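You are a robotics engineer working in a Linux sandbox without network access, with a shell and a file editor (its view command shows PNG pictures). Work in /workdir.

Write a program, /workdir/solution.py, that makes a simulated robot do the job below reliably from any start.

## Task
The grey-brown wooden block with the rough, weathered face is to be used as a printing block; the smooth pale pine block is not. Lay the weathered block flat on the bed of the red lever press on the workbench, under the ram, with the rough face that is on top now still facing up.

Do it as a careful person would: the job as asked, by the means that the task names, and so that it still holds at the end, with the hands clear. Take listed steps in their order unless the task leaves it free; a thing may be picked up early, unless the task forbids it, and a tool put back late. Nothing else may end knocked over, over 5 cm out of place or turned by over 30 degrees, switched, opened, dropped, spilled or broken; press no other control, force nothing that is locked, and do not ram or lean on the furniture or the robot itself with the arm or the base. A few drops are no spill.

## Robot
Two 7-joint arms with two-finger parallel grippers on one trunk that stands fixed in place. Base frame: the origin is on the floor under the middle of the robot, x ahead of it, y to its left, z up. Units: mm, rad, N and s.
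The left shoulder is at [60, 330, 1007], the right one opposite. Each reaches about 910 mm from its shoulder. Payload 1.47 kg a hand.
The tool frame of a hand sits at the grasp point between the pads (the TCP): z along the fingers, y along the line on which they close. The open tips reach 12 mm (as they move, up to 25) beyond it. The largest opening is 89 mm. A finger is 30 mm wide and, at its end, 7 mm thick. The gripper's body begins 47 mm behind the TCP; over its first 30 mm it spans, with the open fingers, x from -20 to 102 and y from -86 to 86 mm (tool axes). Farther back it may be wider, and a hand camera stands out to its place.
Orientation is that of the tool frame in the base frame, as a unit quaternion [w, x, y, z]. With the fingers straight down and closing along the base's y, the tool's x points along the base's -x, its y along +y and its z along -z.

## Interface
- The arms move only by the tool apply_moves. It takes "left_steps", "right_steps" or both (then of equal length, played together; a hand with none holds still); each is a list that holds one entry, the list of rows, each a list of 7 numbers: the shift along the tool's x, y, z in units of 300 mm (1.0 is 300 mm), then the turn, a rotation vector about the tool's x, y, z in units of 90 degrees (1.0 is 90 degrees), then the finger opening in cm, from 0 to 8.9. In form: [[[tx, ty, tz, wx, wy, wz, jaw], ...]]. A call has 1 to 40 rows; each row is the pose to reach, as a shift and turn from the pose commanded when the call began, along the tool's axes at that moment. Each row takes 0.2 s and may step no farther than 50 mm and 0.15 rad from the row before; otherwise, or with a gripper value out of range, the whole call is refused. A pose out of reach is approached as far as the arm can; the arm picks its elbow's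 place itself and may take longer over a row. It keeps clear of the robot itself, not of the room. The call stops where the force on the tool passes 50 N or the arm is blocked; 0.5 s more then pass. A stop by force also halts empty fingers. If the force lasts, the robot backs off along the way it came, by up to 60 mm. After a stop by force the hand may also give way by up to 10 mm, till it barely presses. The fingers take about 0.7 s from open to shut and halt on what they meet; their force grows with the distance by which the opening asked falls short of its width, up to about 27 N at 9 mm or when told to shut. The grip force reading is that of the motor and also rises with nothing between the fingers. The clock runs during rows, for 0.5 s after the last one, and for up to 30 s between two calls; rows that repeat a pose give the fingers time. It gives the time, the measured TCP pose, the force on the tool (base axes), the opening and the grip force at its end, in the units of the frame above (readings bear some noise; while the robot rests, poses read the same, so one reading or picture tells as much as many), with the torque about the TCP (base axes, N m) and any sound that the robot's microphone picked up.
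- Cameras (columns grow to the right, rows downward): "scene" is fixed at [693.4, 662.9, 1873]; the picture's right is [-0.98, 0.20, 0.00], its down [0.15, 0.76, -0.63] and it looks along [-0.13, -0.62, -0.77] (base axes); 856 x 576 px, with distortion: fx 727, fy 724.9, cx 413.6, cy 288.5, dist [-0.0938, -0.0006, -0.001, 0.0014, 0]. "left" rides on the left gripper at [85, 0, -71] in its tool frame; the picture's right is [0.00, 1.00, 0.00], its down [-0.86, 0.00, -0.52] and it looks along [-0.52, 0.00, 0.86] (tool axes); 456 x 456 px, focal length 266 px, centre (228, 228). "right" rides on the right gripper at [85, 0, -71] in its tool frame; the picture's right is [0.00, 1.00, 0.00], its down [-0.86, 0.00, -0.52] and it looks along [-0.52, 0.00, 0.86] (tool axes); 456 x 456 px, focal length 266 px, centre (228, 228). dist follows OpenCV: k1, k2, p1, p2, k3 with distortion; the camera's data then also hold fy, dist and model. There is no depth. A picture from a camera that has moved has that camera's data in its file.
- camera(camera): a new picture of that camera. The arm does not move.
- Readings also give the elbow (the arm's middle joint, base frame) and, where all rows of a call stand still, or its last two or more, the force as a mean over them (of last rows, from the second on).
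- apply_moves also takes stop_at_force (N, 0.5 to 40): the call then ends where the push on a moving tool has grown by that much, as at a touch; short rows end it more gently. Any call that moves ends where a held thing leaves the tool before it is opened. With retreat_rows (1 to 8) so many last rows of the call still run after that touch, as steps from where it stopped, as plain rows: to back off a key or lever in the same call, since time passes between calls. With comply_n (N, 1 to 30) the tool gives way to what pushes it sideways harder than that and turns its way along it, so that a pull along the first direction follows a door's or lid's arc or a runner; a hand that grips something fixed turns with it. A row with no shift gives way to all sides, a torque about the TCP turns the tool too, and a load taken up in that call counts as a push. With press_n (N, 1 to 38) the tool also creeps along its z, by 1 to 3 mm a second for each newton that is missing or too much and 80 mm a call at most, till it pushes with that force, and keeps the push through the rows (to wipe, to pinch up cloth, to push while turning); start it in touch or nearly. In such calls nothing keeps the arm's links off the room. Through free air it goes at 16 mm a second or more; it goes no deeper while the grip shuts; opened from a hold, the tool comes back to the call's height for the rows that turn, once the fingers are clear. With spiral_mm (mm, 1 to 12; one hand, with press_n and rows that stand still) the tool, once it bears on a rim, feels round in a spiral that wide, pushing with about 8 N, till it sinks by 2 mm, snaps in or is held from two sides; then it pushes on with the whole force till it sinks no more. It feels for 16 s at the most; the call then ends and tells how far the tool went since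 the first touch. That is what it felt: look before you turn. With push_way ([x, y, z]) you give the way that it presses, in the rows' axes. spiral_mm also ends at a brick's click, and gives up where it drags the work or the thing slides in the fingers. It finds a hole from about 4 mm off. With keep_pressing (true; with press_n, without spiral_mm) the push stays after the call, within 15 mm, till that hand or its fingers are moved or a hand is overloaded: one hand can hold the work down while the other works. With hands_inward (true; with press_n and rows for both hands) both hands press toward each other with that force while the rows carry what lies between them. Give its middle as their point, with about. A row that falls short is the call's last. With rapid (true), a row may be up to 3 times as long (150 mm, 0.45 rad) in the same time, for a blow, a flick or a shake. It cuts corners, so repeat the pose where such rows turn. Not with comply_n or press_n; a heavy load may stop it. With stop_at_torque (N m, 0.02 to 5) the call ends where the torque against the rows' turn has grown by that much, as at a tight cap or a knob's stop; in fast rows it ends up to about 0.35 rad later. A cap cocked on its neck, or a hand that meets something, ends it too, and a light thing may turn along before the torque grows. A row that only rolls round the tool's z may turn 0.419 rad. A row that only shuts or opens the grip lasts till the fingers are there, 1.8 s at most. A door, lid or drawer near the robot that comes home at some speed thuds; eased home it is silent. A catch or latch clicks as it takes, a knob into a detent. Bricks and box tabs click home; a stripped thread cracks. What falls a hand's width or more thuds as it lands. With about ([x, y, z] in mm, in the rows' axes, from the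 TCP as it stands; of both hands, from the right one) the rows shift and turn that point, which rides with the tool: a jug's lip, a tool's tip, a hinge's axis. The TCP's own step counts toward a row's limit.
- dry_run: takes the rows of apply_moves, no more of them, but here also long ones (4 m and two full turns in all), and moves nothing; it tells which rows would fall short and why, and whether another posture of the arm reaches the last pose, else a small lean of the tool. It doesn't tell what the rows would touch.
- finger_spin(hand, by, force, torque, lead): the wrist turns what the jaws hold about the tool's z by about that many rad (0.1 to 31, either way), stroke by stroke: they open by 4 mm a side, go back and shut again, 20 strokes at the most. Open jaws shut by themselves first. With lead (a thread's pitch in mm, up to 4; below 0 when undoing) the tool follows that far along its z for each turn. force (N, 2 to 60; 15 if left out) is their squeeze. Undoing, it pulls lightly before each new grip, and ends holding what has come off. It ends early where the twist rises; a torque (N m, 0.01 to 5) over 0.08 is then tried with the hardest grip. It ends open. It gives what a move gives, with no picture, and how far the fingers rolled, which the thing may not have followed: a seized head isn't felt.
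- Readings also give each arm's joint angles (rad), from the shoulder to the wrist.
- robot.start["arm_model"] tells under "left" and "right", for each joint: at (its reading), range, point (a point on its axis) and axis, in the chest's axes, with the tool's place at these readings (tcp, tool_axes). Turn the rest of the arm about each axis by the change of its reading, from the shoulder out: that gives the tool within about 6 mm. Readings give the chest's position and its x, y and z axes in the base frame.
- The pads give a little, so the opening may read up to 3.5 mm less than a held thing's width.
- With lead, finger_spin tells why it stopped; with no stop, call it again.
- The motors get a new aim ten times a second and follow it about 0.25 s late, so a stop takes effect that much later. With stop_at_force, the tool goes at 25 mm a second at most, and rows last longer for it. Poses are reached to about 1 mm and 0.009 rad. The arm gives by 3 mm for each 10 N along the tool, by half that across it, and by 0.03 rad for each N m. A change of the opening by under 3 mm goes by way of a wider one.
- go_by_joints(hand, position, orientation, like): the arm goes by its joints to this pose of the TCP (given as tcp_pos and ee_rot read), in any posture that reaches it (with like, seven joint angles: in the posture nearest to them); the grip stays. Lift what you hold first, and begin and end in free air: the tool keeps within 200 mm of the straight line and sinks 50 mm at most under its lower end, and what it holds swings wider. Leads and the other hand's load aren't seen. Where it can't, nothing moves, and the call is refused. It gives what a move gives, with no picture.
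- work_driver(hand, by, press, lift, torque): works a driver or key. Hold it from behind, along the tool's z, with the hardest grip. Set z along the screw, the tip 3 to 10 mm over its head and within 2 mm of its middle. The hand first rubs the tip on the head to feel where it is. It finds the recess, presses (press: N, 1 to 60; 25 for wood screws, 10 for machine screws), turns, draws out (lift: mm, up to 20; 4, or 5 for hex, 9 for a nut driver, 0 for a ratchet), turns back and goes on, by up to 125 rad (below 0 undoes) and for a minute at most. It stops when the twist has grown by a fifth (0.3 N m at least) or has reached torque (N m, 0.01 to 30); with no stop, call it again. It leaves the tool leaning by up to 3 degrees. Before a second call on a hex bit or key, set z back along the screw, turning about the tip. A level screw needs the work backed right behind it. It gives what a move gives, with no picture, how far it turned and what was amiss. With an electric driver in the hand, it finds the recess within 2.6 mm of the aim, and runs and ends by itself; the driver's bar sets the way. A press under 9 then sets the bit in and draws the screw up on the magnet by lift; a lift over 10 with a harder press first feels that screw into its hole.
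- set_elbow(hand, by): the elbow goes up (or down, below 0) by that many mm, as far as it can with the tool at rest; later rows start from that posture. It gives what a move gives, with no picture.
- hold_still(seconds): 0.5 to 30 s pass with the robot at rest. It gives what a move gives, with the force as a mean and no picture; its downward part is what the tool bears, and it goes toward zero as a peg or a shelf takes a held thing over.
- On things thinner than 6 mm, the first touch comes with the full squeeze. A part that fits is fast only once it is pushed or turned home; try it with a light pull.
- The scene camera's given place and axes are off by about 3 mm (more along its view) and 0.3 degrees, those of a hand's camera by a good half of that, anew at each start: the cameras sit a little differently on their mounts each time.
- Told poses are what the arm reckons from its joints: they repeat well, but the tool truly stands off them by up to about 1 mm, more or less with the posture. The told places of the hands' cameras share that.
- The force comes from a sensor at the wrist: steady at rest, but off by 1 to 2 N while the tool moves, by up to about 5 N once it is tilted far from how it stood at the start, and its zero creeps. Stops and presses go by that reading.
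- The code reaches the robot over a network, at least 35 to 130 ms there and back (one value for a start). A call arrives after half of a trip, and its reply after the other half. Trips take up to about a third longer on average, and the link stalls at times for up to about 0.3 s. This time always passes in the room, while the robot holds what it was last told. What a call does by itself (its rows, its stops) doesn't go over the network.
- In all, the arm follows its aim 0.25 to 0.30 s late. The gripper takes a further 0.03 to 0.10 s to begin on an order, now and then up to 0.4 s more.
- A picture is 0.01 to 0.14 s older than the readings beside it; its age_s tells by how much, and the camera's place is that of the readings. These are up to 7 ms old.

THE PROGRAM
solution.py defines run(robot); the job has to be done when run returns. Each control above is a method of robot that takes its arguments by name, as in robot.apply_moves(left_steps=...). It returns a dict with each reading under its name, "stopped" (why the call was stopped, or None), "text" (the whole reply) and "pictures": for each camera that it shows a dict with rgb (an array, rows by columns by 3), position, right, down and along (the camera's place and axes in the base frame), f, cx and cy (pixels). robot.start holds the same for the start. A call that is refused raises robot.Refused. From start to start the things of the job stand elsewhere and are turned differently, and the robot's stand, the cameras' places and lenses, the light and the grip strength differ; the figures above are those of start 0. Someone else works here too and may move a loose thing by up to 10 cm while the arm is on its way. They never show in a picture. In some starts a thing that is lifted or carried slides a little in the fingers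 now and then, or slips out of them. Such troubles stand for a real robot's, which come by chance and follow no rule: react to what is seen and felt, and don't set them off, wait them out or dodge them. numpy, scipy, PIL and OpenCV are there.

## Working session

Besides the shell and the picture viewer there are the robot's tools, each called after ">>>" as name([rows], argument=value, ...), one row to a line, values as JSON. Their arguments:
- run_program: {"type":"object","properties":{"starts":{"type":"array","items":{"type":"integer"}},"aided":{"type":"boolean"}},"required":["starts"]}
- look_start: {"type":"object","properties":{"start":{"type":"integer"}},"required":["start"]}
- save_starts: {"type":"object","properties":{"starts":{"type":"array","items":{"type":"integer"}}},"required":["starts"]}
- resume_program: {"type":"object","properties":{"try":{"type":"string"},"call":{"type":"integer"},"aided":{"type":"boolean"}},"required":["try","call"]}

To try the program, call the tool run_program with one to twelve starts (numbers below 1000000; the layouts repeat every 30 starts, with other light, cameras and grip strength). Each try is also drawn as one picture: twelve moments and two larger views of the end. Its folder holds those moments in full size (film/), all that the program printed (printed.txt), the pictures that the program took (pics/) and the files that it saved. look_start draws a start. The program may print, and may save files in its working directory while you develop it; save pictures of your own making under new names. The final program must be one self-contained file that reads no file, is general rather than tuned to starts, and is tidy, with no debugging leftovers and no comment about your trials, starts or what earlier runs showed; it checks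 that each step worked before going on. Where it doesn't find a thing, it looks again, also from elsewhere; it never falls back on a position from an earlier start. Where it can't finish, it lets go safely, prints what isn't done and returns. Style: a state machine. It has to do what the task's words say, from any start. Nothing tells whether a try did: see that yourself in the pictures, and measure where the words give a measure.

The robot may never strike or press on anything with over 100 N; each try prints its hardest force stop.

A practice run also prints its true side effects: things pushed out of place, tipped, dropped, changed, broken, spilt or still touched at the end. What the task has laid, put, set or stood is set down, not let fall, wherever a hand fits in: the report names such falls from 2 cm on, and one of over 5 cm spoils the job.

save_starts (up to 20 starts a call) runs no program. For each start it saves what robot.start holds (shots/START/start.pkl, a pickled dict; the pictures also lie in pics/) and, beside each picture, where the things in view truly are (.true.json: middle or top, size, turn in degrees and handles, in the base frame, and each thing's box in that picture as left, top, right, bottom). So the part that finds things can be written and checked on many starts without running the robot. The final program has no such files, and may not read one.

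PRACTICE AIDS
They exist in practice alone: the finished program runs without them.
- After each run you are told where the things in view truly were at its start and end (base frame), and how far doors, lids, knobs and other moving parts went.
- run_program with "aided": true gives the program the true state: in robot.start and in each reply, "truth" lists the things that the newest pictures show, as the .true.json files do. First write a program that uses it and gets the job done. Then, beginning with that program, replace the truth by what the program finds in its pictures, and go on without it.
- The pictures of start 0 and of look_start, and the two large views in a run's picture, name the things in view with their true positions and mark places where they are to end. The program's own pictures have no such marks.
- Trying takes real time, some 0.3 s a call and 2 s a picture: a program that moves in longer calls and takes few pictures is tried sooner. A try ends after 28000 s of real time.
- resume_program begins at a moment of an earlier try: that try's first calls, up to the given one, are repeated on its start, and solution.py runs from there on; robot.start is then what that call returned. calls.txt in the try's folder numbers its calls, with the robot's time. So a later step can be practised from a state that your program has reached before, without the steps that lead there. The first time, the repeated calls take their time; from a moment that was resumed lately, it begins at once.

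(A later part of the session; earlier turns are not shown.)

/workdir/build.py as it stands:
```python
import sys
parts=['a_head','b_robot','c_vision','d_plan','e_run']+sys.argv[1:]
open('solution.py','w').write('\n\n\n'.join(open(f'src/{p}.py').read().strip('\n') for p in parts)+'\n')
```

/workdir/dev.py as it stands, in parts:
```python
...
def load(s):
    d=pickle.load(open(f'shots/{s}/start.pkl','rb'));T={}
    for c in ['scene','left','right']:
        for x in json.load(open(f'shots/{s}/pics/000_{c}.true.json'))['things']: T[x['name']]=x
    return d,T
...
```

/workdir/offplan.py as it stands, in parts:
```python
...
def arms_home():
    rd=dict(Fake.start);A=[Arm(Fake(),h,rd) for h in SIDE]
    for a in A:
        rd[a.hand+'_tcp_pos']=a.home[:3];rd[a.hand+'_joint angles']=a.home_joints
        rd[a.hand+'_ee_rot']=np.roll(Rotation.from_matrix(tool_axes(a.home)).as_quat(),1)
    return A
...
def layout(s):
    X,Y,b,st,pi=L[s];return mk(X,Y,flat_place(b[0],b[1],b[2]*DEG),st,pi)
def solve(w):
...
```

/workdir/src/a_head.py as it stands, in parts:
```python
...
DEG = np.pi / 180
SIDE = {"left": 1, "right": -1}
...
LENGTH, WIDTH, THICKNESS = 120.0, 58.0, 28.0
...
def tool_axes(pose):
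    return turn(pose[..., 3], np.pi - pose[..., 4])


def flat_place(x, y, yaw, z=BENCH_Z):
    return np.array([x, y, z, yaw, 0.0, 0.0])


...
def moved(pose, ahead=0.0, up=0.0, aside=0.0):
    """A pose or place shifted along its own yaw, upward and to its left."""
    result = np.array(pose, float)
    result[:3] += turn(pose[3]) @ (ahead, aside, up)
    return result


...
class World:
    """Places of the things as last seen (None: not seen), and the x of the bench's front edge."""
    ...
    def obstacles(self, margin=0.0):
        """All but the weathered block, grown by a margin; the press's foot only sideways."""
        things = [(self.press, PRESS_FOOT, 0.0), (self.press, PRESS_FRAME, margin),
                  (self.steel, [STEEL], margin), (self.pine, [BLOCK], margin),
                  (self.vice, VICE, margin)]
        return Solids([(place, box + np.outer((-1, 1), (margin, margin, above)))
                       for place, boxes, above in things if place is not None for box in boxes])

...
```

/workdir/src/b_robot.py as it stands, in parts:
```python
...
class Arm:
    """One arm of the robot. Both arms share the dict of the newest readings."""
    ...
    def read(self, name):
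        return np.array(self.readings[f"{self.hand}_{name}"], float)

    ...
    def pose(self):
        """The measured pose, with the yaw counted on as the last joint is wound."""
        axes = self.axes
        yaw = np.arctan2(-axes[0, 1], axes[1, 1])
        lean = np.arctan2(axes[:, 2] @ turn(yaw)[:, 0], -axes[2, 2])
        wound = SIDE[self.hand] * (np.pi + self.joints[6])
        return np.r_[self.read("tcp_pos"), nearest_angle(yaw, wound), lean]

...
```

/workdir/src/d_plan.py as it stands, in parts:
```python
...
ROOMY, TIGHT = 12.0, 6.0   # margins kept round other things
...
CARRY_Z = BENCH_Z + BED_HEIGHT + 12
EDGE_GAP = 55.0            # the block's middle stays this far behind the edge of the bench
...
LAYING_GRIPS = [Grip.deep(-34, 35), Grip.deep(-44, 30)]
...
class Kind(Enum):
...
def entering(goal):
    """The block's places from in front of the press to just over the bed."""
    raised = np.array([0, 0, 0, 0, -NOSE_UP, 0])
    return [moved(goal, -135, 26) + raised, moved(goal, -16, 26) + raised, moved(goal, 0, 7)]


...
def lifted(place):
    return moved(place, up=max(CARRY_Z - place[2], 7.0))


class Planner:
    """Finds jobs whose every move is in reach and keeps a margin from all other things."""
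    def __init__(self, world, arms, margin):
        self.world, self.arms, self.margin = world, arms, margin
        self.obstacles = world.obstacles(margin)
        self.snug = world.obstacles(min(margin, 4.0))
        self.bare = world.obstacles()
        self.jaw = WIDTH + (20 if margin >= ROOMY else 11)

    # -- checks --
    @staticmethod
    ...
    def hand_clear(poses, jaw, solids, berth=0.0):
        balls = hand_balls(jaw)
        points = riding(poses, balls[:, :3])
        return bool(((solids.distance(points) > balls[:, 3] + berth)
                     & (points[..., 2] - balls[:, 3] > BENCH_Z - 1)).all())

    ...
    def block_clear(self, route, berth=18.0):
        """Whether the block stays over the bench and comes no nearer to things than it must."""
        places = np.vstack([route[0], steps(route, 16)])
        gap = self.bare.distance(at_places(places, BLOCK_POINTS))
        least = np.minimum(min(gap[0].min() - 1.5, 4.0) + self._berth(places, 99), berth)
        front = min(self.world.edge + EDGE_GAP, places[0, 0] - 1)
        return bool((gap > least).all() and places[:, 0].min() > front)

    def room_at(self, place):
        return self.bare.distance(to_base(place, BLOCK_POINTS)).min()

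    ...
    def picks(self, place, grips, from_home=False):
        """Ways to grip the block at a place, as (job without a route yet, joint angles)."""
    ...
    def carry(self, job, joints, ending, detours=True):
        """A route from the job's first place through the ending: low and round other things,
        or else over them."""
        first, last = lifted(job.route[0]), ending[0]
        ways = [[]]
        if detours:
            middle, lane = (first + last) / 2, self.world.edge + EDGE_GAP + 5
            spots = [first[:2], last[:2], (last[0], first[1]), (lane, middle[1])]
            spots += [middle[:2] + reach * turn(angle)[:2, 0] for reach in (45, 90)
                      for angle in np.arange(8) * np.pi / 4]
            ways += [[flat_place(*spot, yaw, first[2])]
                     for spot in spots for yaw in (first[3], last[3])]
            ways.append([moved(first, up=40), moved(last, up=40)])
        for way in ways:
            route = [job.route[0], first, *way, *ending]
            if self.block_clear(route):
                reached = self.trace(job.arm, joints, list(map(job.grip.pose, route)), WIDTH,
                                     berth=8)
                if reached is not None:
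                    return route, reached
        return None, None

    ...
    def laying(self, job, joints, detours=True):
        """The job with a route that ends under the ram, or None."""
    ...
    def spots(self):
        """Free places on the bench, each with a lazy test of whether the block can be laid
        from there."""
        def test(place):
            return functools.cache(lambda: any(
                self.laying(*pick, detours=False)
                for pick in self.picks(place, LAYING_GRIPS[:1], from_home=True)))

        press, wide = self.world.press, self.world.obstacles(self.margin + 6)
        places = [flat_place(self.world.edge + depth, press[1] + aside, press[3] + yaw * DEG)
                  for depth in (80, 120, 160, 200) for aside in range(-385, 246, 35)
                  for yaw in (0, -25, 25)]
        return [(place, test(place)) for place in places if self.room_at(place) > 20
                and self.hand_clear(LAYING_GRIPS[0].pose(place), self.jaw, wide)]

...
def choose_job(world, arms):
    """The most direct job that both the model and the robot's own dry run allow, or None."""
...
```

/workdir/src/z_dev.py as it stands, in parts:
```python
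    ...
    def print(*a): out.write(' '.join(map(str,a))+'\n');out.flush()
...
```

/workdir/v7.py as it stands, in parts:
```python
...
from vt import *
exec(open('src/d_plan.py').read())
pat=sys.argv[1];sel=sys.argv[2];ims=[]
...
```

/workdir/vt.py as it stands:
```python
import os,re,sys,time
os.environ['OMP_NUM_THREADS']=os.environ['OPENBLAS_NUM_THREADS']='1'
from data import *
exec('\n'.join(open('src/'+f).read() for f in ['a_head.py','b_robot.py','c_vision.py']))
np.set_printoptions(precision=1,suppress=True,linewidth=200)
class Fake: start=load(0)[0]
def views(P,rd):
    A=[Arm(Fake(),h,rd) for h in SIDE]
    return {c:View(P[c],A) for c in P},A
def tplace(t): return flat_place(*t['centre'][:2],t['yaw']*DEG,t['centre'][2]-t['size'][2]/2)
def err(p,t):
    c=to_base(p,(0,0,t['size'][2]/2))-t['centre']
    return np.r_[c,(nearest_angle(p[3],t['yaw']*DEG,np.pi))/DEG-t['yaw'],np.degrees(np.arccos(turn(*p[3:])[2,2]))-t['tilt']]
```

View /workdir/runs/010_start63/film.png

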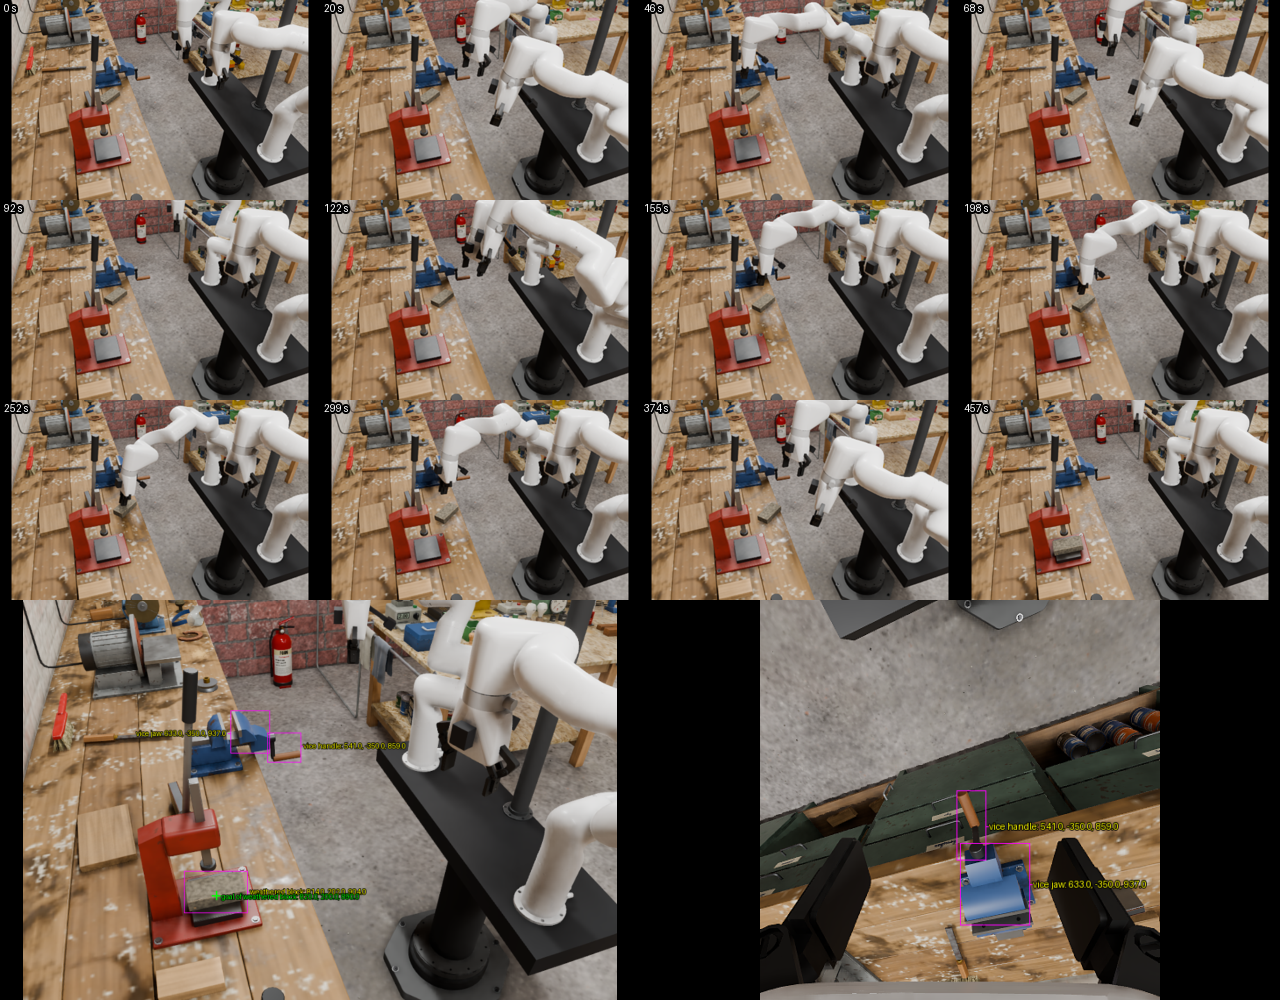

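```bash
cd /workdir && sed -n 20,60p offplan.py; grep -c dry runs/010_start63/calls.txt; sed -n 30,50p runs/010_start63/calls.txt | cut -c1-160; cat > r1.py <<'E'
import sys,time,pickle,os
os.environ['OMP_NUM_THREADS']=os.environ['OPENBLAS_NUM_THREADS']='1'
import numpy as np
np.set_printoptions(precision=2,suppress=True,linewidth=200)
exec('\n'.join(open('src/'+f).read() for f in ['a_head.py','b_robot.py','c_vision.py','d_plan.py']))
class Fake:
    start=pickle.load(open('shots/3/start.pkl','rb'))
    def dry_run(s,**k): return {'text':''}
log=pickle.load(open('runs/010_start63/log.pkl','rb'))
for tag,c,p,rd,T in log:
    if tag.startswith('approach'):
        w=World(**rd['world']);print(tag,w.edge,w.block)
        r=dict(Fake.start);A=[Arm(Fake(),h,r) for h in SIDE]
        for a in A:
            r[a.hand+'_tcp_pos']=a.home[:3];r[a.hand+'_joint angles']=a.home_joints
            r[a.hand+'_ee_rot']=np.roll(Rotation.from_matrix(tool_axes(a.home)).as_quat(),1)
        for m in (ROOMY,TIGHT):
            P=Planner(w,A,m);print('  good',[(p[:2].round().tolist(),round(p[3]/DEG)) for p,t in P.spots if t()])
        j=choose_job(w,A);print('  ',j.kind,j.arm.hand,j.route[-1])
        break
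E
python r1.py
```

```text
def solve(w):
    A=arms_home();out=[];ok=False
    for i in range(5):
        t=time.time();j=choose_job(w,A);t=time.time()-t
        if j is None: out.append(f'NONE {t:.1f}s');break
        e=j.route[-1]
        out.append(f"{j.kind.name} {j.arm.hand[0]} j{j.jaw:.0f} a{j.grip.along if j.grip else 0} y{j.contact[3]/DEG:.0f} l{j.contact[4]/DEG:.0f} n{len(j.approach)},{len(j.route)}"+(f" >{e[0]:.0f},{e[1]:.0f},{e[3]/DEG:.0f}" if j.kind!=Kind.LAY else '')+f" {t:.1f}s")
        if j.kind==Kind.LAY: ok=True;break
        w=replace(w,block=flat_place(e[0],e[1],e[3]))
    return ok,out
if __name__=='__main__':
    if len(sys.argv)==1:
        for s in L: print(s,*solve(layout(s)))
    else:
        rng=np.random.default_rng(int(sys.argv[1]));C=Counter()
        while sum(C.values())<int(sys.argv[2]):
            s=int(rng.integers(20));w=layout(s);a=rng.uniform(0,7);r=rng.uniform(0,110)
            w.block=np.round(w.block+[r*np.cos(a),r*np.sin(a),0,rng.uniform(-1.6,1.6),0,0],2)
            if len(sys.argv)>3:
                w=layout(s);j=choose_job(w,arms_home())
                if j.kind==Kind.DRAW: continue
                if j.kind==Kind.SHIFT and rng.random()<.7:
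                    e=j.route[-1];w.block=flat_place(e[0],e[1],e[3]);j=choose_job(w,arms_home())
                P=steps(j.route[1:],4);p=P[rng.integers(len(P))]
                w.block=settled(flat_place(*(p[[0,1,3]]+rng.normal(size=3)*(9,9,.12))),w.press)
                if w.obstacles().distance(to_base(w.block,box_points(BLOCK,5))).min()<-4: continue
            elif w.obstacles().distance(to_base(w.block,box_points(BLOCK,5))).min()<3 or w.block[0]<w.edge+35: continue
            t=time.time();ok,out=solve(w);t=time.time()-t;C[tuple(o.split()[0] for o in out)]+=1
            if not ok or len(out)>3 or t>15: print(s,w.block[:2].round(),(w.block-w.press)[:3].round(),(w.block[3:]/DEG).round(),out,flush=True)
        print(C)
8
30 40.5 s apply_moves
31 42.7 s dry_run
32 45.9 s apply_moves
33 47.3 s apply_moves
34 47.4 s camera
35 50.0 s apply_moves
36 52.1 s apply_moves
37 54.5 s apply_moves
38 56.6 s apply_moves
39 59.5 s apply_moves
40 61.4 s apply_moves
41 63.8 s apply_moves
42 63.9 s camera
43 64.0 s camera
44 67.6 s apply_moves
45 69.2 s apply_moves
46 69.2 s camera
47 69.3 s camera
48 73.6 s apply_moves
49 75.6 s apply_moves
50 75.7 s camera
approach5 627.5707510605455 [ 756.38 -163.7   860.      0.68    0.      0.  ]
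  good []
  good []
   Kind.DRAW right [ 716.38 -163.7   860.      0.68    0.      0.  ]
```

```bash
cd /workdir && cat > r2.py <<'E'
from offplan import *
A=arms_home()
for s in (3,9):
    w=layout(s);P=Planner(w,A,ROOMY)
    print('layout',s,w.press[:2])
    for yaw in (-50,-25,0,25,50):
        print(' yaw',yaw)
        for depth in (60,70,80,90,100,120,160):
            row=''
            for aside in range(-385,246,10):
                p=flat_place(w.edge+depth,w.press[1]+aside,yaw*DEG)
                if not(P.room_at(p)>20 and P.hand_clear(LAYING_GRIPS[0].pose(p),P.jaw,w.obstacles(18))): row+=' ';continue
                pk=list(P.picks(p,LAYING_GRIPS[:1],from_home=True))
                if not pk: row+='.';continue
                j=[x for x in (P.laying(*k,detours=False) for k in pk) if x]
                if j: row+=j[0].arm.hand[0].upper();continue
                j=[x for x in (P.laying(*k) for k in pk) if x]
                row+=j[0].arm.hand[0] if j else '-'
            print('  %3d'%depth,row)
E
time python r2.py
```

```text
layout 3 [820. 200.]
 yaw -50
   60 LLLL------------L--LLLL-------                       -----------
   70 LLLLL-------------LLLLL-----                          ----------
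   80 LLL--------------LLLLL-----                            ---------
   90 LLL-------------....LL-                                 --------
  100 LLL------------......--                                 --------
  120 ------------........---                                 --------
  160 --                 ---                                          
 yaw -25
   60 LLLLLLLLLLLLLLLLLLLLLLLLLL--                          ----------
   70 LLLLLLLLLLLLLLLLLLLLLLLLLL-                            ---------
   80 LLLLLLLLLLLLLLLLLLLLLLLLLL-                            ---------
   90 LLLLLLLLLLLLLLLLLLLLLLLLLL-                            ---------
  100 LLLLLLLLLLLLLLLLLLLLLLLlll                             ---------
  120 LLLLLLLlLLlllllllllllll                                ---------
  160                     lll                                         
 yaw 0
   60 LLLLLLLLLLLLLLLLLLLLLLLLLL                          LLLLLLLLLLLL
   70 LLLLLLLLLLLLLLLLLLLLLLLLLL                          LLLLLLLLLLLL
   80 -LLLLLLLLLLLLLLLLLLLLLLLLL                          ....LLLLLLLL
   90 --LLLLLLLLLLLLLLLLLLLLLlLl                          ..lL.LLLLLLL
  100 ---LLLLLLLLLLLLLLlLlllllll                          .....llLlLLL
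  120 -----lllllllllllllllllllll                          ....llllllll
  160                    lllll                                        
 yaw 25
   60    ----.LLLLLLLLLLLLLLLL                          LLLLLLLLLLLLLL
   70    ---...LLLLLLLLLLLLLL                            LLLLLLLLLLLLL
   80    .-.....LLLLLLLLLLLLL                            LLLLLLLLLLLLL
   90    ----....LLLLLLLLLLLL                            LLLLLLLLLLLLL
  100    -.....-..LLLLLLLLLLl                             lllLLLLLLLLL
  120    ...........lllllllll                                lllllllll
  160                 ---llll                                        l
 yaw 50
   60       -------------LLLLLL                       LLLLLLLLLLLLLLLL
   70       --------------LLLL                          LLLLLLLLLLLLLL
   80       -------------..LL                            LLLLLLLLLLLLL
   90       ----------..---.                                 LLLLLLLLL
  100       -----------..--.                                 LLLLLLLLL
  120        -----------....                                 LLLLLllLL
  160               ------..                                       lll
layout 9 [820. 100.]
 yaw -50
   60                 ----------L--L                                --
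   70                 ------------                                  --
   80                 -----------                                   --
   90                 -------                                       --
  100                 -------                                       --
  120              ---------.                                       --
  160             ----......                                        --
 yaw -25
   60                LLLLLLLLLLLLL                                 l--
   70                LLLLLLLLLLLL                                  l--
   80               LLLLLLLLLLLLL                                  l--
   90               LLLLLLLLLLLLL                                  l--
  100              LLLLLLLLLLlll                                   l--
  120              llllllllll                                      l--
  160               -llllllll                                     ll--
 yaw 0
   60              LLLLLLLLLLLLL                                 ..lll
   70              LLLLLLLLLLLLL                                  llll
   80               LLLLLLLLLLLL                                   ...
   90               LLLLLLLLLlLl                                   ...
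  100               LLLlLlllllll                                   ...
  120                  lllllllll                                   ...
  160                   -lllll                                     ...
 yaw 25
   60                --.LLLLLL                                      ll
   70                -...LLLL                                       ll
   80                    .LLL                                       ll
   90                    ..LL                                       ll
  100                     ..l                                       ll
  120                     ...                                       ll
  160                    ....                                       ll
 yaw 50
   60                     -----                                      l
   70                     ----                                       l
   80                     ---                                        l
   90                      -                                         l
  100                      -                                         l
  120                     --                                         l
  160                                                                 
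real	0m30.866s
user	0m30.172s
sys	0m0.355s
```

```bash
cd /workdir && cat >> r1.py <<'E'
print(w)
P=Planner(w,A,ROOMY)
for p,t in P.spots[:24]:
    pk=list(P.picks(p,LAYING_GRIPS[:1],from_home=True))
    out=[]
    for job,joints in pk:
        goal=w.goal();before = moved(goal, -135, CARRY_Z - goal[2])
        route=[job.route[0],lifted(job.route[0]),before]
        out.append((job.arm.hand,P.block_clear(route),before[0],w.edge+EDGE_GAP))
    print(p[[0,1,3]],out)
E
python r1.py
```

```text
approach5 627.5707510605455 [ 756.38 -163.7   860.      0.68    0.      0.  ]
  good []
  good []
   Kind.DRAW right [ 716.38 -163.7   860.      0.68    0.      0.  ]
World(press=array([815.99, 202.6 , 860.  ,   0.  ,   0.  ,   0.  ]), block=array([ 756.38, -163.7 ,  860.  ,    0.68,    0.  ,    0.  ]), steel=array([ 857.55, -115.86,  860.  ,    1.71,    0.  ,    0.  ]), pine=array([887.53, 382.81, 860.  ,   0.01,   0.  ,   0.  ]), vice=array([ 719.39, -347.53,  860.  ,    0.  ,    0.  ,    0.  ]), edge=np.float64(627.5707510605455), bumps=())
[ 707.57 -182.4     0.  ] [('right', False, np.float64(678.9885855044175), np.float64(682.5707510605455))]
[ 707.57 -182.4    -0.43] [('right', False, np.float64(678.9885855044175), np.float64(682.5707510605455)), ('left', False, np.float64(678.9885855044175), np.float64(682.5707510605455))]
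[ 707.57 -147.4     0.  ] [('right', False, np.float64(678.9885855044175), np.float64(682.5707510605455)), ('left', False, np.float64(678.9885855044175), np.float64(682.5707510605455))]
[ 707.57 -147.4    -0.43] [('right', False, np.float64(678.9885855044175), np.float64(682.5707510605455)), ('left', False, np.float64(678.9885855044175), np.float64(682.5707510605455))]
[ 707.57 -147.4     0.44] [('right', False, np.float64(678.9885855044175), np.float64(682.5707510605455))]
[ 707.57 -112.4     0.  ] [('right', False, np.float64(678.9885855044175), np.float64(682.5707510605455)), ('left', False, np.float64(678.9885855044175), np.float64(682.5707510605455))]
[ 707.57 -112.4    -0.43] [('right', False, np.float64(678.9885855044175), np.float64(682.5707510605455)), ('left', False, np.float64(678.9885855044175), np.float64(682.5707510605455))]
[ 707.57 -112.4     0.44] [('right', False, np.float64(678.9885855044175), np.float64(682.5707510605455))]
[707.57 -77.4    0.  ] [('right', False, np.float64(678.9885855044175), np.float64(682.5707510605455)), ('left', False, np.float64(678.9885855044175), np.float64(682.5707510605455))]
[707.57 -77.4   -0.43] [('right', False, np.float64(678.9885855044175), np.float64(682.5707510605455)), ('left', False, np.float64(678.9885855044175), np.float64(682.5707510605455))]
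[707.57 -77.4    0.44] [('right', False, np.float64(678.9885855044175), np.float64(682.5707510605455)), ('left', False, np.float64(678.9885855044175), np.float64(682.5707510605455))]
[707.57 -42.4    0.  ] [('right', False, np.float64(678.9885855044175), np.float64(682.5707510605455)), ('left', False, np.float64(678.9885855044175), np.float64(682.5707510605455))]
[707.57 -42.4   -0.43] [('right', False, np.float64(678.9885855044175), np.float64(682.5707510605455)), ('left', False, np.float64(678.9885855044175), np.float64(682.5707510605455))]
[707.57 -42.4    0.44] [('right', False, np.float64(678.9885855044175), np.float64(682.5707510605455)), ('left', False, np.float64(678.9885855044175), np.float64(682.5707510605455))]
[707.57  -7.4    0.  ] [('right', False, np.float64(678.9885855044175), np.float64(682.5707510605455)), ('left', False, np.float64(678.9885855044175), np.float64(682.5707510605455))]
[707.57  -7.4   -0.43] [('right', False, np.float64(678.9885855044175), np.float64(682.5707510605455)), ('left', False, np.float64(678.9885855044175), np.float64(682.5707510605455))]
[707.57  -7.4    0.44] [('left', False, np.float64(678.9885855044175), np.float64(682.5707510605455)), ('right', False, np.float64(678.9885855044175), np.float64(682.5707510605455))]
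[707.57  27.6    0.  ] [('left', False, np.float64(678.9885855044175), np.float64(682.5707510605455)), ('right', False, np.float64(678.9885855044175), np.float64(682.5707510605455))]
[707.57  27.6   -0.43] [('left', False, np.float64(678.9885855044175), np.float64(682.5707510605455)), ('right', False, np.float64(678.9885855044175), np.float64(682.5707510605455))]
[707.57  27.6    0.44] [('left', False, np.float64(678.9885855044175), np.float64(682.5707510605455)), ('right', False, np.float64(678.9885855044175), np.float64(682.5707510605455))]
[707.57  62.6    0.  ] [('left', False, np.float64(678.9885855044175), np.float64(682.5707510605455)), ('right', False, np.float64(678.9885855044175), np.float64(682.5707510605455))]
[707.57  62.6   -0.43] [('right', False, np.float64(678.9885855044175), np.float64(682.5707510605455))]
[707.57 342.6    0.  ] [('left', False, np.float64(678.9885855044175), np.float64(682.5707510605455))]
[707.57 342.6    0.44] [('left', False, np.float64(678.9885855044175), np.float64(682.5707510605455))]
```

```bash
cd /workdir && python - <<'E'
p='src/d_plan.py';s=open(p).read()
s=s.replace('''        self.jaw = WIDTH + (20 if margin >= ROOMY else 11)
''','''        self.jaw = WIDTH + (20 if margin >= ROOMY else 11)
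        self.front = min(world.edge + EDGE_GAP, entering(world.goal())[0][0] - 5)
''')
s=s.replace('''        front = min(self.world.edge + EDGE_GAP, places[0, 0] - 1)
        return bool((gap > least).all() and places[:, 0].min() > front)
''','''        return (gap > least).all() and places[:, 0].min() > min(self.front, places[0, 0] - 1)
''')
s=s.replace("middle, lane = (first + last) / 2, self.world.edge + EDGE_GAP + 5","middle, lane = (first + last) / 2, self.front + 5")
open(p,'w').write(s)
E
cat > r3.py <<'E'
import pickle,glob,numpy as np
for d in sorted(glob.glob('runs/0*_start*')):
    try: log=pickle.load(open(d+'/log.pkl','rb'))
    except Exception: continue
    for e in log:
        if e[0].startswith('approach') and 'world' in e[3]:
            w=e[3]['world'];T=e[4];b=T['arbor press bed'];c=b.get('centre')
            print(d[5:],'edge %.0f'%(w['edge']-(c[0]-200)),'press',(w['press'][:2]-c[:2]).round(),'%.1f'%np.degrees(w['press'][3]),'vice',None if w['vice'] is None else (w['vice'][:2]-c[:2]+(100,550)).round());break
E
python r3.py
cat > offn.py <<'E'
from offplan import *
rng=np.random.default_rng(int(sys.argv[1]));C=Counter()
def nz(p,d,a): return p+np.r_[rng.normal(size=2)*d,0,rng.normal()*a*DEG,0,0]
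for k in range(int(sys.argv[2])):
    s=k%20;w=layout(s)
    w=replace(w,press=nz(w.press,2.5,.5),block=nz(w.block,2.5,1),steel=nz(w.steel,2.5,1),pine=nz(w.pine,3,1),vice=nz(w.vice,4,0),edge=w.edge+rng.normal()*9)
    t=time.time();ok,out=solve(w);t=time.time()-t;C[tuple(o.split()[0] for o in out)]+=1
    if not ok or len(out)>3 or t>15: print(s,w.block[:2].round(),round(w.edge-w.press[0]),out,flush=True)
print(C)
E
nproc; for i in 1 2 3 4; do timeout 560 python offn.py $i 100 > on$i.txt 2>&1 & done; wait; cat on?.txt
```

```text
2
13 [ 758. -120.] -173 ['DRAW r j14 a0 y-18 l25 n2,2 >718,-120,-133 0.5s', 'DRAW r j14 a0 y6 l15 n2,2 >698,-86,-133 0.5s', 'DRAW r j14 a0 y9 l15 n2,2 >705,-125,-133 0.5s', 'DRAW r j14 a0 y6 l15 n2,2 >698,-86,-133 0.5s', 'DRAW r j14 a0 y9 l15 n2,2 >705,-125,-133 0.5s']
Counter({('SHIFT', 'LAY'): 49, ('LAY',): 41, ('DRAW', 'LAY'): 5, ('DRAW', 'SHIFT', 'LAY'): 4, ('DRAW', 'DRAW', 'DRAW', 'DRAW', 'DRAW'): 1})
Counter({('SHIFT', 'LAY'): 50, ('LAY',): 40, ('DRAW', 'LAY'): 5, ('DRAW', 'SHIFT', 'LAY'): 5})
Counter({('SHIFT', 'LAY'): 49, ('LAY',): 41, ('DRAW', 'LAY'): 5, ('DRAW', 'SHIFT', 'LAY'): 5})
Counter({('SHIFT', 'LAY'): 50, ('LAY',): 40, ('DRAW', 'LAY'): 5, ('DRAW', 'SHIFT', 'LAY'): 5})Traceback (most recent call last):
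  File "/workdir/r3.py", line 6, in <module>
    if e[0].startswith('approach') and 'world' in e[3]:
       ~^^^
KeyError: 0
```

```bash
cd /workdir && sed -i "s#runs/0\*_start\*#runs/0*_start*#; s#^for d in sorted(glob.glob('runs/0\*_start\*')):#for d in [x for x in sorted(glob.glob('runs/0*_start*')) if x[5:8]>='006']:#" r3.py && python r3.py
```

```text
Traceback (most recent call last):
  File "/workdir/r3.py", line 8, in <module>
    print(d[5:],'edge %.0f'%(w['edge']-(c[0]-200)),'press',(w['press'][:2]-c[:2]).round(),'%.1f'%np.degrees(w['press'][3]),'vice',None if w['vice'] is None else (w['vice'][:2]-c[:2]+(100,550)).round());break
                                        ~^^^
TypeError: 'NoneType' object is not subscriptable
```

```bash
cd /workdir && sed -i "s#c=b.get('centre')#c=np.array(b.get('centre') or b.get('top'))#" r3.py && python r3.py || python - <<'E'
import pickle
log=pickle.load(open('/workdir/runs/010_start63/log.pkl','rb'));print(log[0][4]['arbor press bed'])
E
```

```text
006_start30 edge -1 press [-2. -1.] 0.2 vice [-6. 30.]
006_start32 edge -2 press [-1. -2.] 0.1 vice [19. 65.]
006_start35 edge -1 press [-2. -2.] 0.4 vice [ 3. 92.]
006_start37 edge -3 press [-2. -2.] 0.1 vice [24. 11.]
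006_start40 edge -1 press [-0.  0.] 0.2 vice [22. 70.]
006_start43 edge -2 press [-1. -1.] 0.2 vice [-16.  39.]
007_start124 edge -2 press [-1.  1.] 0.2 vice [3. 2.]
007_start31 edge -2 press [-3.  1.] 0.3 vice [5. 0.]
007_start33 edge -4 press [-1.  0.] 0.1 vice [3. 2.]
007_start34 edge -3 press [-2.  2.] 0.2 vice [6. 1.]
007_start36 edge -2 press [-3. -0.] 0.1 vice [0. 0.]
007_start4 edge 1 press [-0. -2.] 0.4 vice [ 5. -0.]
007_start64 edge 0 press [-1. -3.] 0.2 vice [ 1. -4.]
007_start94 edge 1 press [-0.  1.] 0.2 vice [ 6. -3.]
008_start38 edge -4 press [-5.  0.] 0.1 vice [-0.  2.]
008_start39 edge -6 press [-1.  2.] -0.1 vice [4. 2.]
008_start41 edge -6 press [-1.  4.] 0.1 vice [ 5. -0.]
008_start42 edge -2 press [-3. -1.] -0.0 vice [-1. -1.]
008_start44 edge -2 press [-1.  0.] -0.0 vice [3. 2.]
008_start45 edge 0 press [-1. -0.] 0.0 vice [ 4. -1.]
008_start46 edge -1 press [-2. -1.] -0.0 vice [ 0. -4.]
008_start47 edge -2 press [-1. -2.] 0.0 vice [ 4. -2.]
008_start48 edge -1 press [-2. -0.] 0.2 vice [-0. -0.]
008_start49 edge -1 press [0. 1.] 0.1 vice [7. 1.]
009_start60 edge -1 press [-2. -0.] 0.0 vice [ 3. -3.]
009_start62 edge -3 press [-4. -2.] 0.1 vice [-4.  1.]
009_start65 edge -1 press [0. 1.] 0.0 vice [ 1. -1.]
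009_start67 edge 0 press [-3.  2.] 0.1 vice [3. 2.]
009_start70 edge -2 press [-1. -1.] 0.3 vice [ 7. -3.]
009_start73 edge -3 press [-4.  2.] -0.1 vice [4. 4.]
010_start61 edge -1 press [ 0. -0.] 0.0 vice [1. 0.]
010_start63 edge 8 press [-4.  3.] 0.1 vice [-1.  2.]
010_start68 edge 1 press [-0.  0.] -0.1 vice [ 3. -1.]
```

```bash
cd /workdir && python - <<'E'
p='src/d_plan.py';s=open(p).read()
s=s.replace('''flat_place(self.world.edge + depth, press[1] + aside, press[3] + yaw * DEG)
                  for depth in (80, 120, 160, 200) for aside''','''flat_place(self.front + depth, press[1] + aside, press[3] + yaw * DEG)
                  for depth in (25, 65, 105, 145) for aside''')
open(p,'w').write(s)
E
cat > src/t4.py <<'E'
CASES=None
def HOOK(m,n,T):
    global CASES
    if CASES is None:
        k=int(round(m.robot.start['left_tcp_pos'][0]*10))%3
        X=[t for t in m.robot.start['truth'] if t['name']=='arbor press bed'][0]['top'][0]
        CASES={720:[(-72,0,0),(-35,15,10),(-100,-25,-12)],770:[(-60,-12,8),(-20,-22,-6),(-88,18,14)],820:[(-80,10,-8),(-42,-6,0),(-125,0,5)]}[int(X)]
    if n=='carry' and m.job.kind is Kind.LAY and CASES:
        a,s,y=CASES.pop(0);p=moved(m.world.goal(),a,9,s);p[3]+=y*DEG
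        m.job.route=(m.job.route[:-2] if len(m.job.route)>3 else m.job.route[:-1])+[p];print('test case',a,s,y)
E
python build.py z_dev t4
```

```text
(no output)
```

>>> run_program(starts=[72,78,71], aided=true)

```text
start 72: the program ran to its end; ended at 201 s after 119 calls; force stops 0; side effects: none; picture: runs/011_start72/film.png
truly, at the start (base frame, mm): weathered block middle [601.0, -27.0, 874.0], turned 12.0 degrees; arbor press bed top [720.0, 100.0, 890.0], turned -90.0 degrees; steel block middle [565.0, -220.0, 890.0], turned 98.0 degrees; pine offcut middle [595.0, 280.0, 874.0], turned 180.0 degrees; arbor press ram middle [720.0, 100.0, 1073.0], slid to -0.0 (shut 0.0, open 65.0); vice jaw middle [533.0, -450.0, 937.0], slid to 0.0 (shut 0.0, open 33.0); arbor press lever middle [719.0, 58.0, 1230.0], turned to -0.0 degrees (shut 0.0, open 80.0); eyelet press lever middle [705.0, 558.0, 1118.0], turned to -0.0 degrees (shut 0.0, open 70.0)
truly, at the end (base frame, mm): weathered block middle [718.0, 103.0, 904.0], turned 1.0 degrees; arbor press bed top [720.0, 100.0, 890.0], turned -90.0 degrees; vice jaw middle [533.0, -450.0, 937.0], slid to 0.0 (shut 0.0, open 33.0); vice handle middle [441.0, -450.0, 859.0], turned to 0.0 degrees (shut 0.0, open 1980.0); steel block middle [565.0, -220.0, 890.0], turned 98.0 degrees; pine offcut middle [595.0, 280.0, 874.0], turned 180.0 degrees; arbor press ram middle [720.0, 100.0, 1073.0], slid to -0.0 (shut 0.0, open 65.0)
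truly, parts that move: arbor press ram slides from 0 (shut) to 65 (open) mm: -0 at the start, -0 to -0 on the way, -0 at the end; vice jaw slides from 0 (shut) to 33 (open) mm: 0 at the start, 0 to 0 on the way, 0 at the end; arbor press lever turns from 0 (shut) to 80 (open) degrees: -0 at the start, -0 to -0 on the way, -0 at the end; eyelet press lever turns from 0 (shut) to 70 (open) degrees: -0 at the start, -0 to -0 on the way, -0 at the end; vice handle turns from 0 (shut) to 1980 (open) degrees: 0 at the start, 0 to 0 on the way, 0 at the end; bearing drawer slides from 0 (shut) to 336 (open) mm: 0 at the start, 0 to 0 on the way, 0 at the end; plumbing drawer slides from 0 (shut) to 336 (open) mm: 0 at the start, 0 to 0 on the way, 0 at the end
Lay the block with the right hand.
test case -72 0 0
Shift the block with the left hand.
Lay the block with the right hand.
test case -35 15 10
Lay the block with the left hand.
test case -100 -25 -12
Lay the block with the left hand.
Done: the weathered block lies flat on the bed, under the ram.

start 78: the program ran to its end; ended at 283 s after 168 calls; force stops 0; side effects: none; picture: runs/011_start78/film.png
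truly, at the start (base frame, mm): weathered block middle [663.0, -40.0, 874.0], turned 110.0 degrees; arbor press bed top [770.0, 100.0, 890.0], turned -90.0 degrees; arbor press ram middle [770.0, 100.0, 1073.0], slid to -0.0 (shut 0.0, open 65.0); vice jaw middle [583.0, -450.0, 937.0], slid to 0.0 (shut 0.0, open 33.0); vice handle middle [491.0, -450.0, 859.0], turned to 0.0 degrees (shut 0.0, open 1980.0); arbor press lever middle [769.0, 58.0, 1230.0], turned to -0.0 degrees (shut 0.0, open 80.0)
truly, at the end (base frame, mm): weathered block middle [770.0, 102.0, 904.0], turned -180.0 degrees; arbor press bed top [770.0, 100.0, 890.0], turned -90.0 degrees; vice jaw middle [583.0, -450.0, 937.0], slid to 0.0 (shut 0.0, open 33.0); vice handle middle [491.0, -450.0, 859.0], turned to 0.0 degrees (shut 0.0, open 1980.0)
truly, parts that move: arbor press ram slides from 0 (shut) to 65 (open) mm: -0 at the start, -0 to -0 on the way, -0 at the end; vice jaw slides from 0 (shut) to 33 (open) mm: 0 at the start, 0 to 0 on the way, 0 at the end; vice handle turns from 0 (shut) to 1980 (open) degrees: 0 at the start, 0 to 0 on the way, 0 at the end; arbor press lever turns from 0 (shut) to 80 (open) degrees: -0 at the start, -0 to -0 on the way, -0 at the end; bearing drawer slides from 0 (shut) to 336 (open) mm: 0 at the start, 0 to 0 on the way, 0 at the end; plumbing drawer slides from 0 (shut) to 336 (open) mm: 0 at the start, 0 to 0 on the way, 0 at the end
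Shift the block with the right hand.
Lay the block with the right hand.
The block is not seen where it was.
Lay the block with the right hand.
test case -60 -12 8
Shift the block with the left hand.
Lay the block with the right hand.
test case -20 -22 -6
Lay the block with the left hand.
test case -88 18 14
Lay the block with the left hand.
The block is not seen where it was.
Lay the block with the left hand.
Done: the weathered block lies flat on the bed, under the ram.

start 71: the program ran to its end; ended at 267 s after 153 calls; force stops 0; side effects: none; picture: runs/011_start71/film.png
truly, at the start (base frame, mm): weathered block middle [661.0, -79.0, 874.0], turned 66.0 degrees; arbor press bed top [820.0, 100.0, 890.0], turned -90.0 degrees; vice handle middle [541.0, -450.0, 859.0], turned to 0.0 degrees (shut 0.0, open 1980.0); vice jaw middle [633.0, -450.0, 937.0], slid to 0.0 (shut 0.0, open 33.0)
truly, at the end (base frame, mm): weathered block middle [820.0, 100.0, 904.0], turned 0.0 degrees; arbor press bed top [820.0, 100.0, 890.0], turned -90.0 degrees; vice handle middle [541.0, -450.0, 859.0], turned to 0.0 degrees (shut 0.0, open 1980.0); vice jaw middle [633.0, -450.0, 937.0], slid to 0.0 (shut 0.0, open 33.0)
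truly, parts that move: vice handle turns from 0 (shut) to 1980 (open) degrees: 0 at the start, 0 to 0 on the way, 0 at the end; vice jaw slides from 0 (shut) to 33 (open) mm: 0 at the start, 0 to 0 on the way, 0 at the end; arbor press lever turns from 0 (shut) to 80 (open) degrees: -0 at the start, -0 to -0 on the way, -0 at the end; arbor press ram slides from 0 (shut) to 65 (open) mm: -0 at the start, -0 to -0 on the way, -0 at the end; bearing drawer slides from 0 (shut) to 336 (open) mm: 0 at the start, 0 to 0 on the way, 0 at the end; plumbing drawer slides from 0 (shut) to 336 (open) mm: 0 at the start, 0 to 0 on the way, 0 at the end
Shift the block with the right hand.
The block is not seen where it was.
Shift the block with the right hand.
Lay the block with the left hand.
test case -80 10 -8
Shift the block with the left hand.
Lay the block with the left hand.
test case -42 -6 0
Lay the block with the left hand.
test case -125 0 5
Lay the block with the left hand.
Done: the weathered block lies flat on the bed, under the ram.
```

```bash
cd /workdir && for s in 72 78 71; do echo == $s; grep -v slid runs/011_start$s/detail.txt | sed 's/stopped in row.*change.\? |/stop |/'; done
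```

```text
== 72
  13 survey block 604 -24 860 12 0 0 | true 601 -27 874 12 t0 722 103 860 0 0 0 st False pi True
  13 jaw 78.0 along -34 at 571 -31 889 12 35 to 720 103 897 0 0 0 6
  17 approach 602 -27 860 13 0 0 | true 601 -27 874 12 t0
  33 set_down 613 103 900 1 35 gap 58.1 F [-0.7  0.2  0. ] stop | true 644 104 895 1 t21
  51 survey block 652 107 882 1 -21 0 | true 644 103 895 1 t21
  51 jaw 78.0 along 0 at 643 106 905 1 21 to 603 -37 880 0 0 0 4
  55 approach 651 106 882 1 -21 0 | true 644 103 895 1 t21
  71 set_down 602 -38 884 0 0 gap 58.1 F [-0.2  0.  -0.1] stop | true 600 -38 874 1 t0
  89 survey block 603 -36 860 1 0 0 | true 600 -38 874 1 t0
  89 jaw 78.0 along -34 at 569 -36 889 1 35 to 720 103 897 0 0 0 6
  94 approach 602 -39 860 1 0 0 | true 600 -38 874 1 t0
  109 set_down 652 112 920 10 36 gap 58.1 F [-0.5 -0.2  0.7] stop | true 684 118 904 11 t0
  128 survey block 686 120 890 10 0 0 | true 684 118 904 10 t0
  128 jaw 78.0 along -34 at 652 114 919 10 35 to 720 103 897 0 0 0 3
  133 approach 686 121 890 11 0 0 | true 684 118 904 10 t0
  145 set_down 588 84 900 -12 35 gap 58.1 F [0. 0. 1.] stopped in row 9 (left hand): the force on the tool changed  | true 619 78 891 -12 t16
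  163 survey block 625 80 877 168 15 -3 | true 619 77 890 -12 t15
  163 jaw 78.0 along -44 at 575 89 894 -12 45 to 720 102 897 0 0 0 6
  167 approach 625 79 877 169 15 -3 | true 619 77 890 -12 t15
  185 set_down 677 102 919 1 30 gap 58.1 F [ 0.6  0.4 -0.4] stop | true 718 103 904 1 t0
  201 survey block 720 106 890 1 0 0 | true 718 103 904 1 t0
== 78
  13 survey block 660 -37 860 110 0 0 | true 663 -40 874 110 t0 766 103 860 0 0 0 st False pi True
  13 jaw 78.0 along 0 at 660 -37 885 -70 0 to 645 -37 880 0 0 0 4
  19 approach 663 -38 860 110 0 0 | true 663 -40 874 110 t0
  36 set_down 645 -36 886 0 0 gap 57.9 F [ 0.  -0.4  0.1] stop | true 647 -37 874 -180 t0
  54 survey block 643 -34 860 0 0 0 | true 647 -37 874 -180 t0
  54 jaw 78.0 along -34 at 609 -34 889 0 35 to 763 103 897 0 0 0 6
  58 approach 643 -34 860 0 0 0 | true 699 -54 874 -180 t0
  75 survey block 695 -52 860 0 0 0 | true 699 -54 874 -180 t0
  75 jaw 78.0 along -34 at 661 -52 889 0 35 to 763 103 897 0 0 0 7
  80 approach 698 -52 860 1 0 0 | true 699 -54 874 -180 t0
  96 set_down 670 87 918 8 35 gap 57.9 F [ 0.2  0.1 -0.7] stop | true 704 91 904 -172 t5
  113 survey block 694 88 882 4 -21 0 | true 693 84 895 -176 t20
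  113 jaw 78.0 along 0 at 685 87 905 4 21 to 645 -36 880 0 0 0 4
  119 approach 692 85 882 4 -21 0 | true 693 84 895 -176 t20
  132 set_down 645 -36 886 0 0 gap 57.9 F [-0.2 -0.3 -0.1] stopped in row 9 (left hand): the force on the tool changed  | true 650 -36 874 -180 t0
  149 survey block 646 -34 860 0 0 0 | true 650 -36 874 -180 t0
  149 jaw 78.0 along -34 at 612 -34 889 0 35 to 763 103 897 0 0 0 6
  153 approach 650 -35 860 1 0 0 | true 650 -36 874 -180 t0
  167 set_down 710 84 919 -6 36 gap 57.9 F [0.4 0.3 0.8] stop | true 744 81 904 174 t0
  185 survey block 740 84 890 174 0 0 | true 744 81 904 174 t0
  185 jaw 78.0 along -34 at 706 88 919 -6 35 to 764 103 897 0 0 0 3
  189 approach 737 82 890 174 0 0 | true 744 81 904 174 t0
  202 set_down 642 112 896 14 35 gap 57.9 F [-0.3 -0.8  0.5] stop | true 681 121 893 -166 t19
  220 survey block 683 126 880 13 -17 -4 | true 681 123 893 -167 t17
  220 jaw 78.0 along -44 at 633 115 894 13 47 to 764 103 897 0 0 0 6
  224 approach 683 126 880 13 -17 -4 | true 681 123 893 -167 t17
  242 survey block 682 125 880 14 -17 -5 | true 681 123 893 -167 t17
  242 jaw 78.0 along -44 at 632 115 895 14 47 to 764 103 897 0 0 0 6
  246 approach 678 123 880 15 -17 -5 | true 681 123 893 -167 t17
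  264 set_down 719 102 921 0 31 gap 57.9 F [-0.2 -0.2  0.6] stopped in row 9 (left hand): the force on the tool changed  | true 770 102 904 -180 t0
  283 survey block 767 106 890 -0 0 0 | true 770 102 904 -180 t0
== 71
  12 survey block 659 -78 860 66 0 0 | true 661 -79 874 66 t0 818 101 860 0 0 0 st False pi True
  12 jaw 78.0 along 0 at 659 -78 885 -114 0 to 693 -39 880 -180 -0 -0 4
  17 approach 659 -78 860 66 0 0 | true 707 -91 874 68 t0
  34 survey block 753 -103 860 71 0 0 | true 756 -104 874 71 t0
  34 jaw 78.0 along -20 at 760 -84 889 -109 -24 to 693 -39 880 -180 -0 -0 4
  42 approach 755 -101 860 72 0 0 | true 756 -104 874 71 t0
  58 set_down 713 -39 890 -180 -24 gap 58.1 F [-0.6 -0.3  0.6] stop | true 692 -39 874 0 t0
  79 survey block 689 -39 860 -0 0 0 | true 692 -39 874 0 t0
  79 jaw 78.0 along -34 at 655 -39 889 -0 35 to 816 101 897 0 0 0 6
  84 approach 688 -38 860 0 0 0 | true 692 -39 874 0 t0
  102 set_down 702 115 898 -8 36 gap 58.1 F [-0.4  0.4  0.8] stop | true 738 110 894 -8 t20
  118 survey block 741 109 880 173 20 0 | true 738 109 894 -8 t19
  118 jaw 78.0 along 0 at 733 110 903 -7 20 to 693 241 880 0 0 0 4
  124 approach 739 109 880 172 20 0 | true 738 109 894 -8 t19
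  136 set_down 694 241 885 0 0 gap 58.1 F [ 0.4  0.1 -0.1] stopped in row 9 (left hand): the force on the tool changed  | true 697 241 874 0 t0
  156 survey block 694 241 860 1 0 0 | true 697 241 874 0 t0
  156 jaw 78.0 along -34 at 660 240 889 1 35 to 815 101 897 0 0 0 6
  160 approach 693 242 860 0 0 0 | true 697 241 874 0 t0
  174 set_down 740 94 918 0 36 gap 58.1 F [-0.3 -0.1  1. ] stop | true 778 94 904 0 t1
  192 survey block 777 95 890 0 0 0 | true 778 94 904 0 t0
  192 jaw 78.0 along -34 at 743 95 919 0 35 to 815 101 897 0 0 0 3
  197 approach 775 95 890 -0 0 0 | true 778 94 904 0 t0
  208 set_down 656 96 893 5 35 gap 58.1 F [-0.3  0.5  0.7] stop | true 694 100 881 5 t7
  226 survey block 694 100 868 5 -8 -1 | true 694 100 881 5 t7
  226 jaw 78.0 along -34 at 656 97 893 5 43 to 815 101 897 0 0 0 6
  231 approach 693 101 868 6 -8 -1 | true 694 100 881 5 t7
  248 set_down 782 100 921 0 36 gap 58.1 F [-0.2  0.3  0.7] stop | true 820 100 904 0 t1
  267 survey block 818 101 890 0 0 0 | true 820 100 904 0 t0
```

```bash
cd /workdir && for d in runs/00[6-9]_start* runs/01*; do echo $d $(head -1 $d/detail.txt | grep -o 'st .*'); done | grep False; cat v6.py; cat data.py
```

```text
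runs/008_start42 st False pi True
runs/008_start47 st False pi True
runs/008_start48 st False pi True
runs/011_start71 st False pi True
runs/011_start72 st False pi True
runs/011_start78 st False pi True
import vt
from vt import *
pat=sys.argv[1];sel=sys.argv[2] if len(sys.argv)>2 else '';vt.DEBUG='-d' in sys.argv;ims=[]
for name,P,rd,T in sets(pat,False):
    if 'survey' not in name or not re.search(sel,name): continue
    V,A=views(P,rd);X,Y,_=T['arbor press bed']['top'];H=[V['left'],V['right']]
    t=time.time();w=survey(H,World(press=flat_place(X+4,Y-3,0),vice=flat_place(X-100,Y-550,0)))
    print(name[4:],w.press[:2]-(X,Y),round(w.press[3]/DEG,1),'edge',round(w.edge-X+200),*[(err(p,T[n])[[0,1,2,3,4] if 'wea' in n else [0,1,3]] if n in T else p[:2]) if p is not None else None for p,n in((w.block,'weathered block'),(w.steel,'steel block'),(w.pine,'pine offcut'))],*['%.3f'%roughness(H,p,[]) for p in(w.block,w.pine) if p is not None])
    if vt.DEBUG:
        for v in H:
            im=cv2.resize(v.picture['rgb'][:320,:,::-1],None,fx=2,fy=2,interpolation=cv2.INTER_CUBIC)
            for p,b in((w.block,BLOCK),(w.steel,STEEL),(w.pine,BLOCK),(w.press,PLATE)):
                if p is not None:
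                    for e in (v.pixels(to_base(p,boxedges(*b)))*2+.5)*16: cv2.line(im,tuple(e[0].astype(int)),tuple(e[1].astype(int)),(0,255,0),1,cv2.LINE_AA,4)
            ims.append(im)
if ims: tile(ims,2,'pics/a.png')
from dev import *
import glob
def sets(pat='00[345]_*',shots=True):
    """(name, {cam: picture}, readings, truth)"""
    for s in range(20*shots):
        d,T=load(s); yield (f'shot{s}',d['pictures'],d,T)
    for f in sorted(glob.glob(f'runs/{pat}/log.pkl')):
        L=pickle.load(open(f,'rb'));G={}
        for tag,cam,p,rd,T in L:
            while tag in G and cam in G[tag][0]: tag+='+'
            g=G.setdefault(tag,[{},None,None]);g[0][cam]=p;g[1]=rd;g[2]=T
        for tag,g in G.items(): yield (f.split('/')[1]+':'+tag,*g)head: cannot open 'runs/006_start30/detail.txt' for reading: No such file or directory
head: cannot open 'runs/006_start32/detail.txt' for reading: No such file or directory
head: cannot open 'runs/006_start35/detail.txt' for reading: No such file or directory
head: cannot open 'runs/006_start37/detail.txt' for reading: No such file or directory
head: cannot open 'runs/006_start40/detail.txt' for reading: No such file or directory
head: cannot open 'runs/006_start43/detail.txt' for reading: No such file or directory
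```

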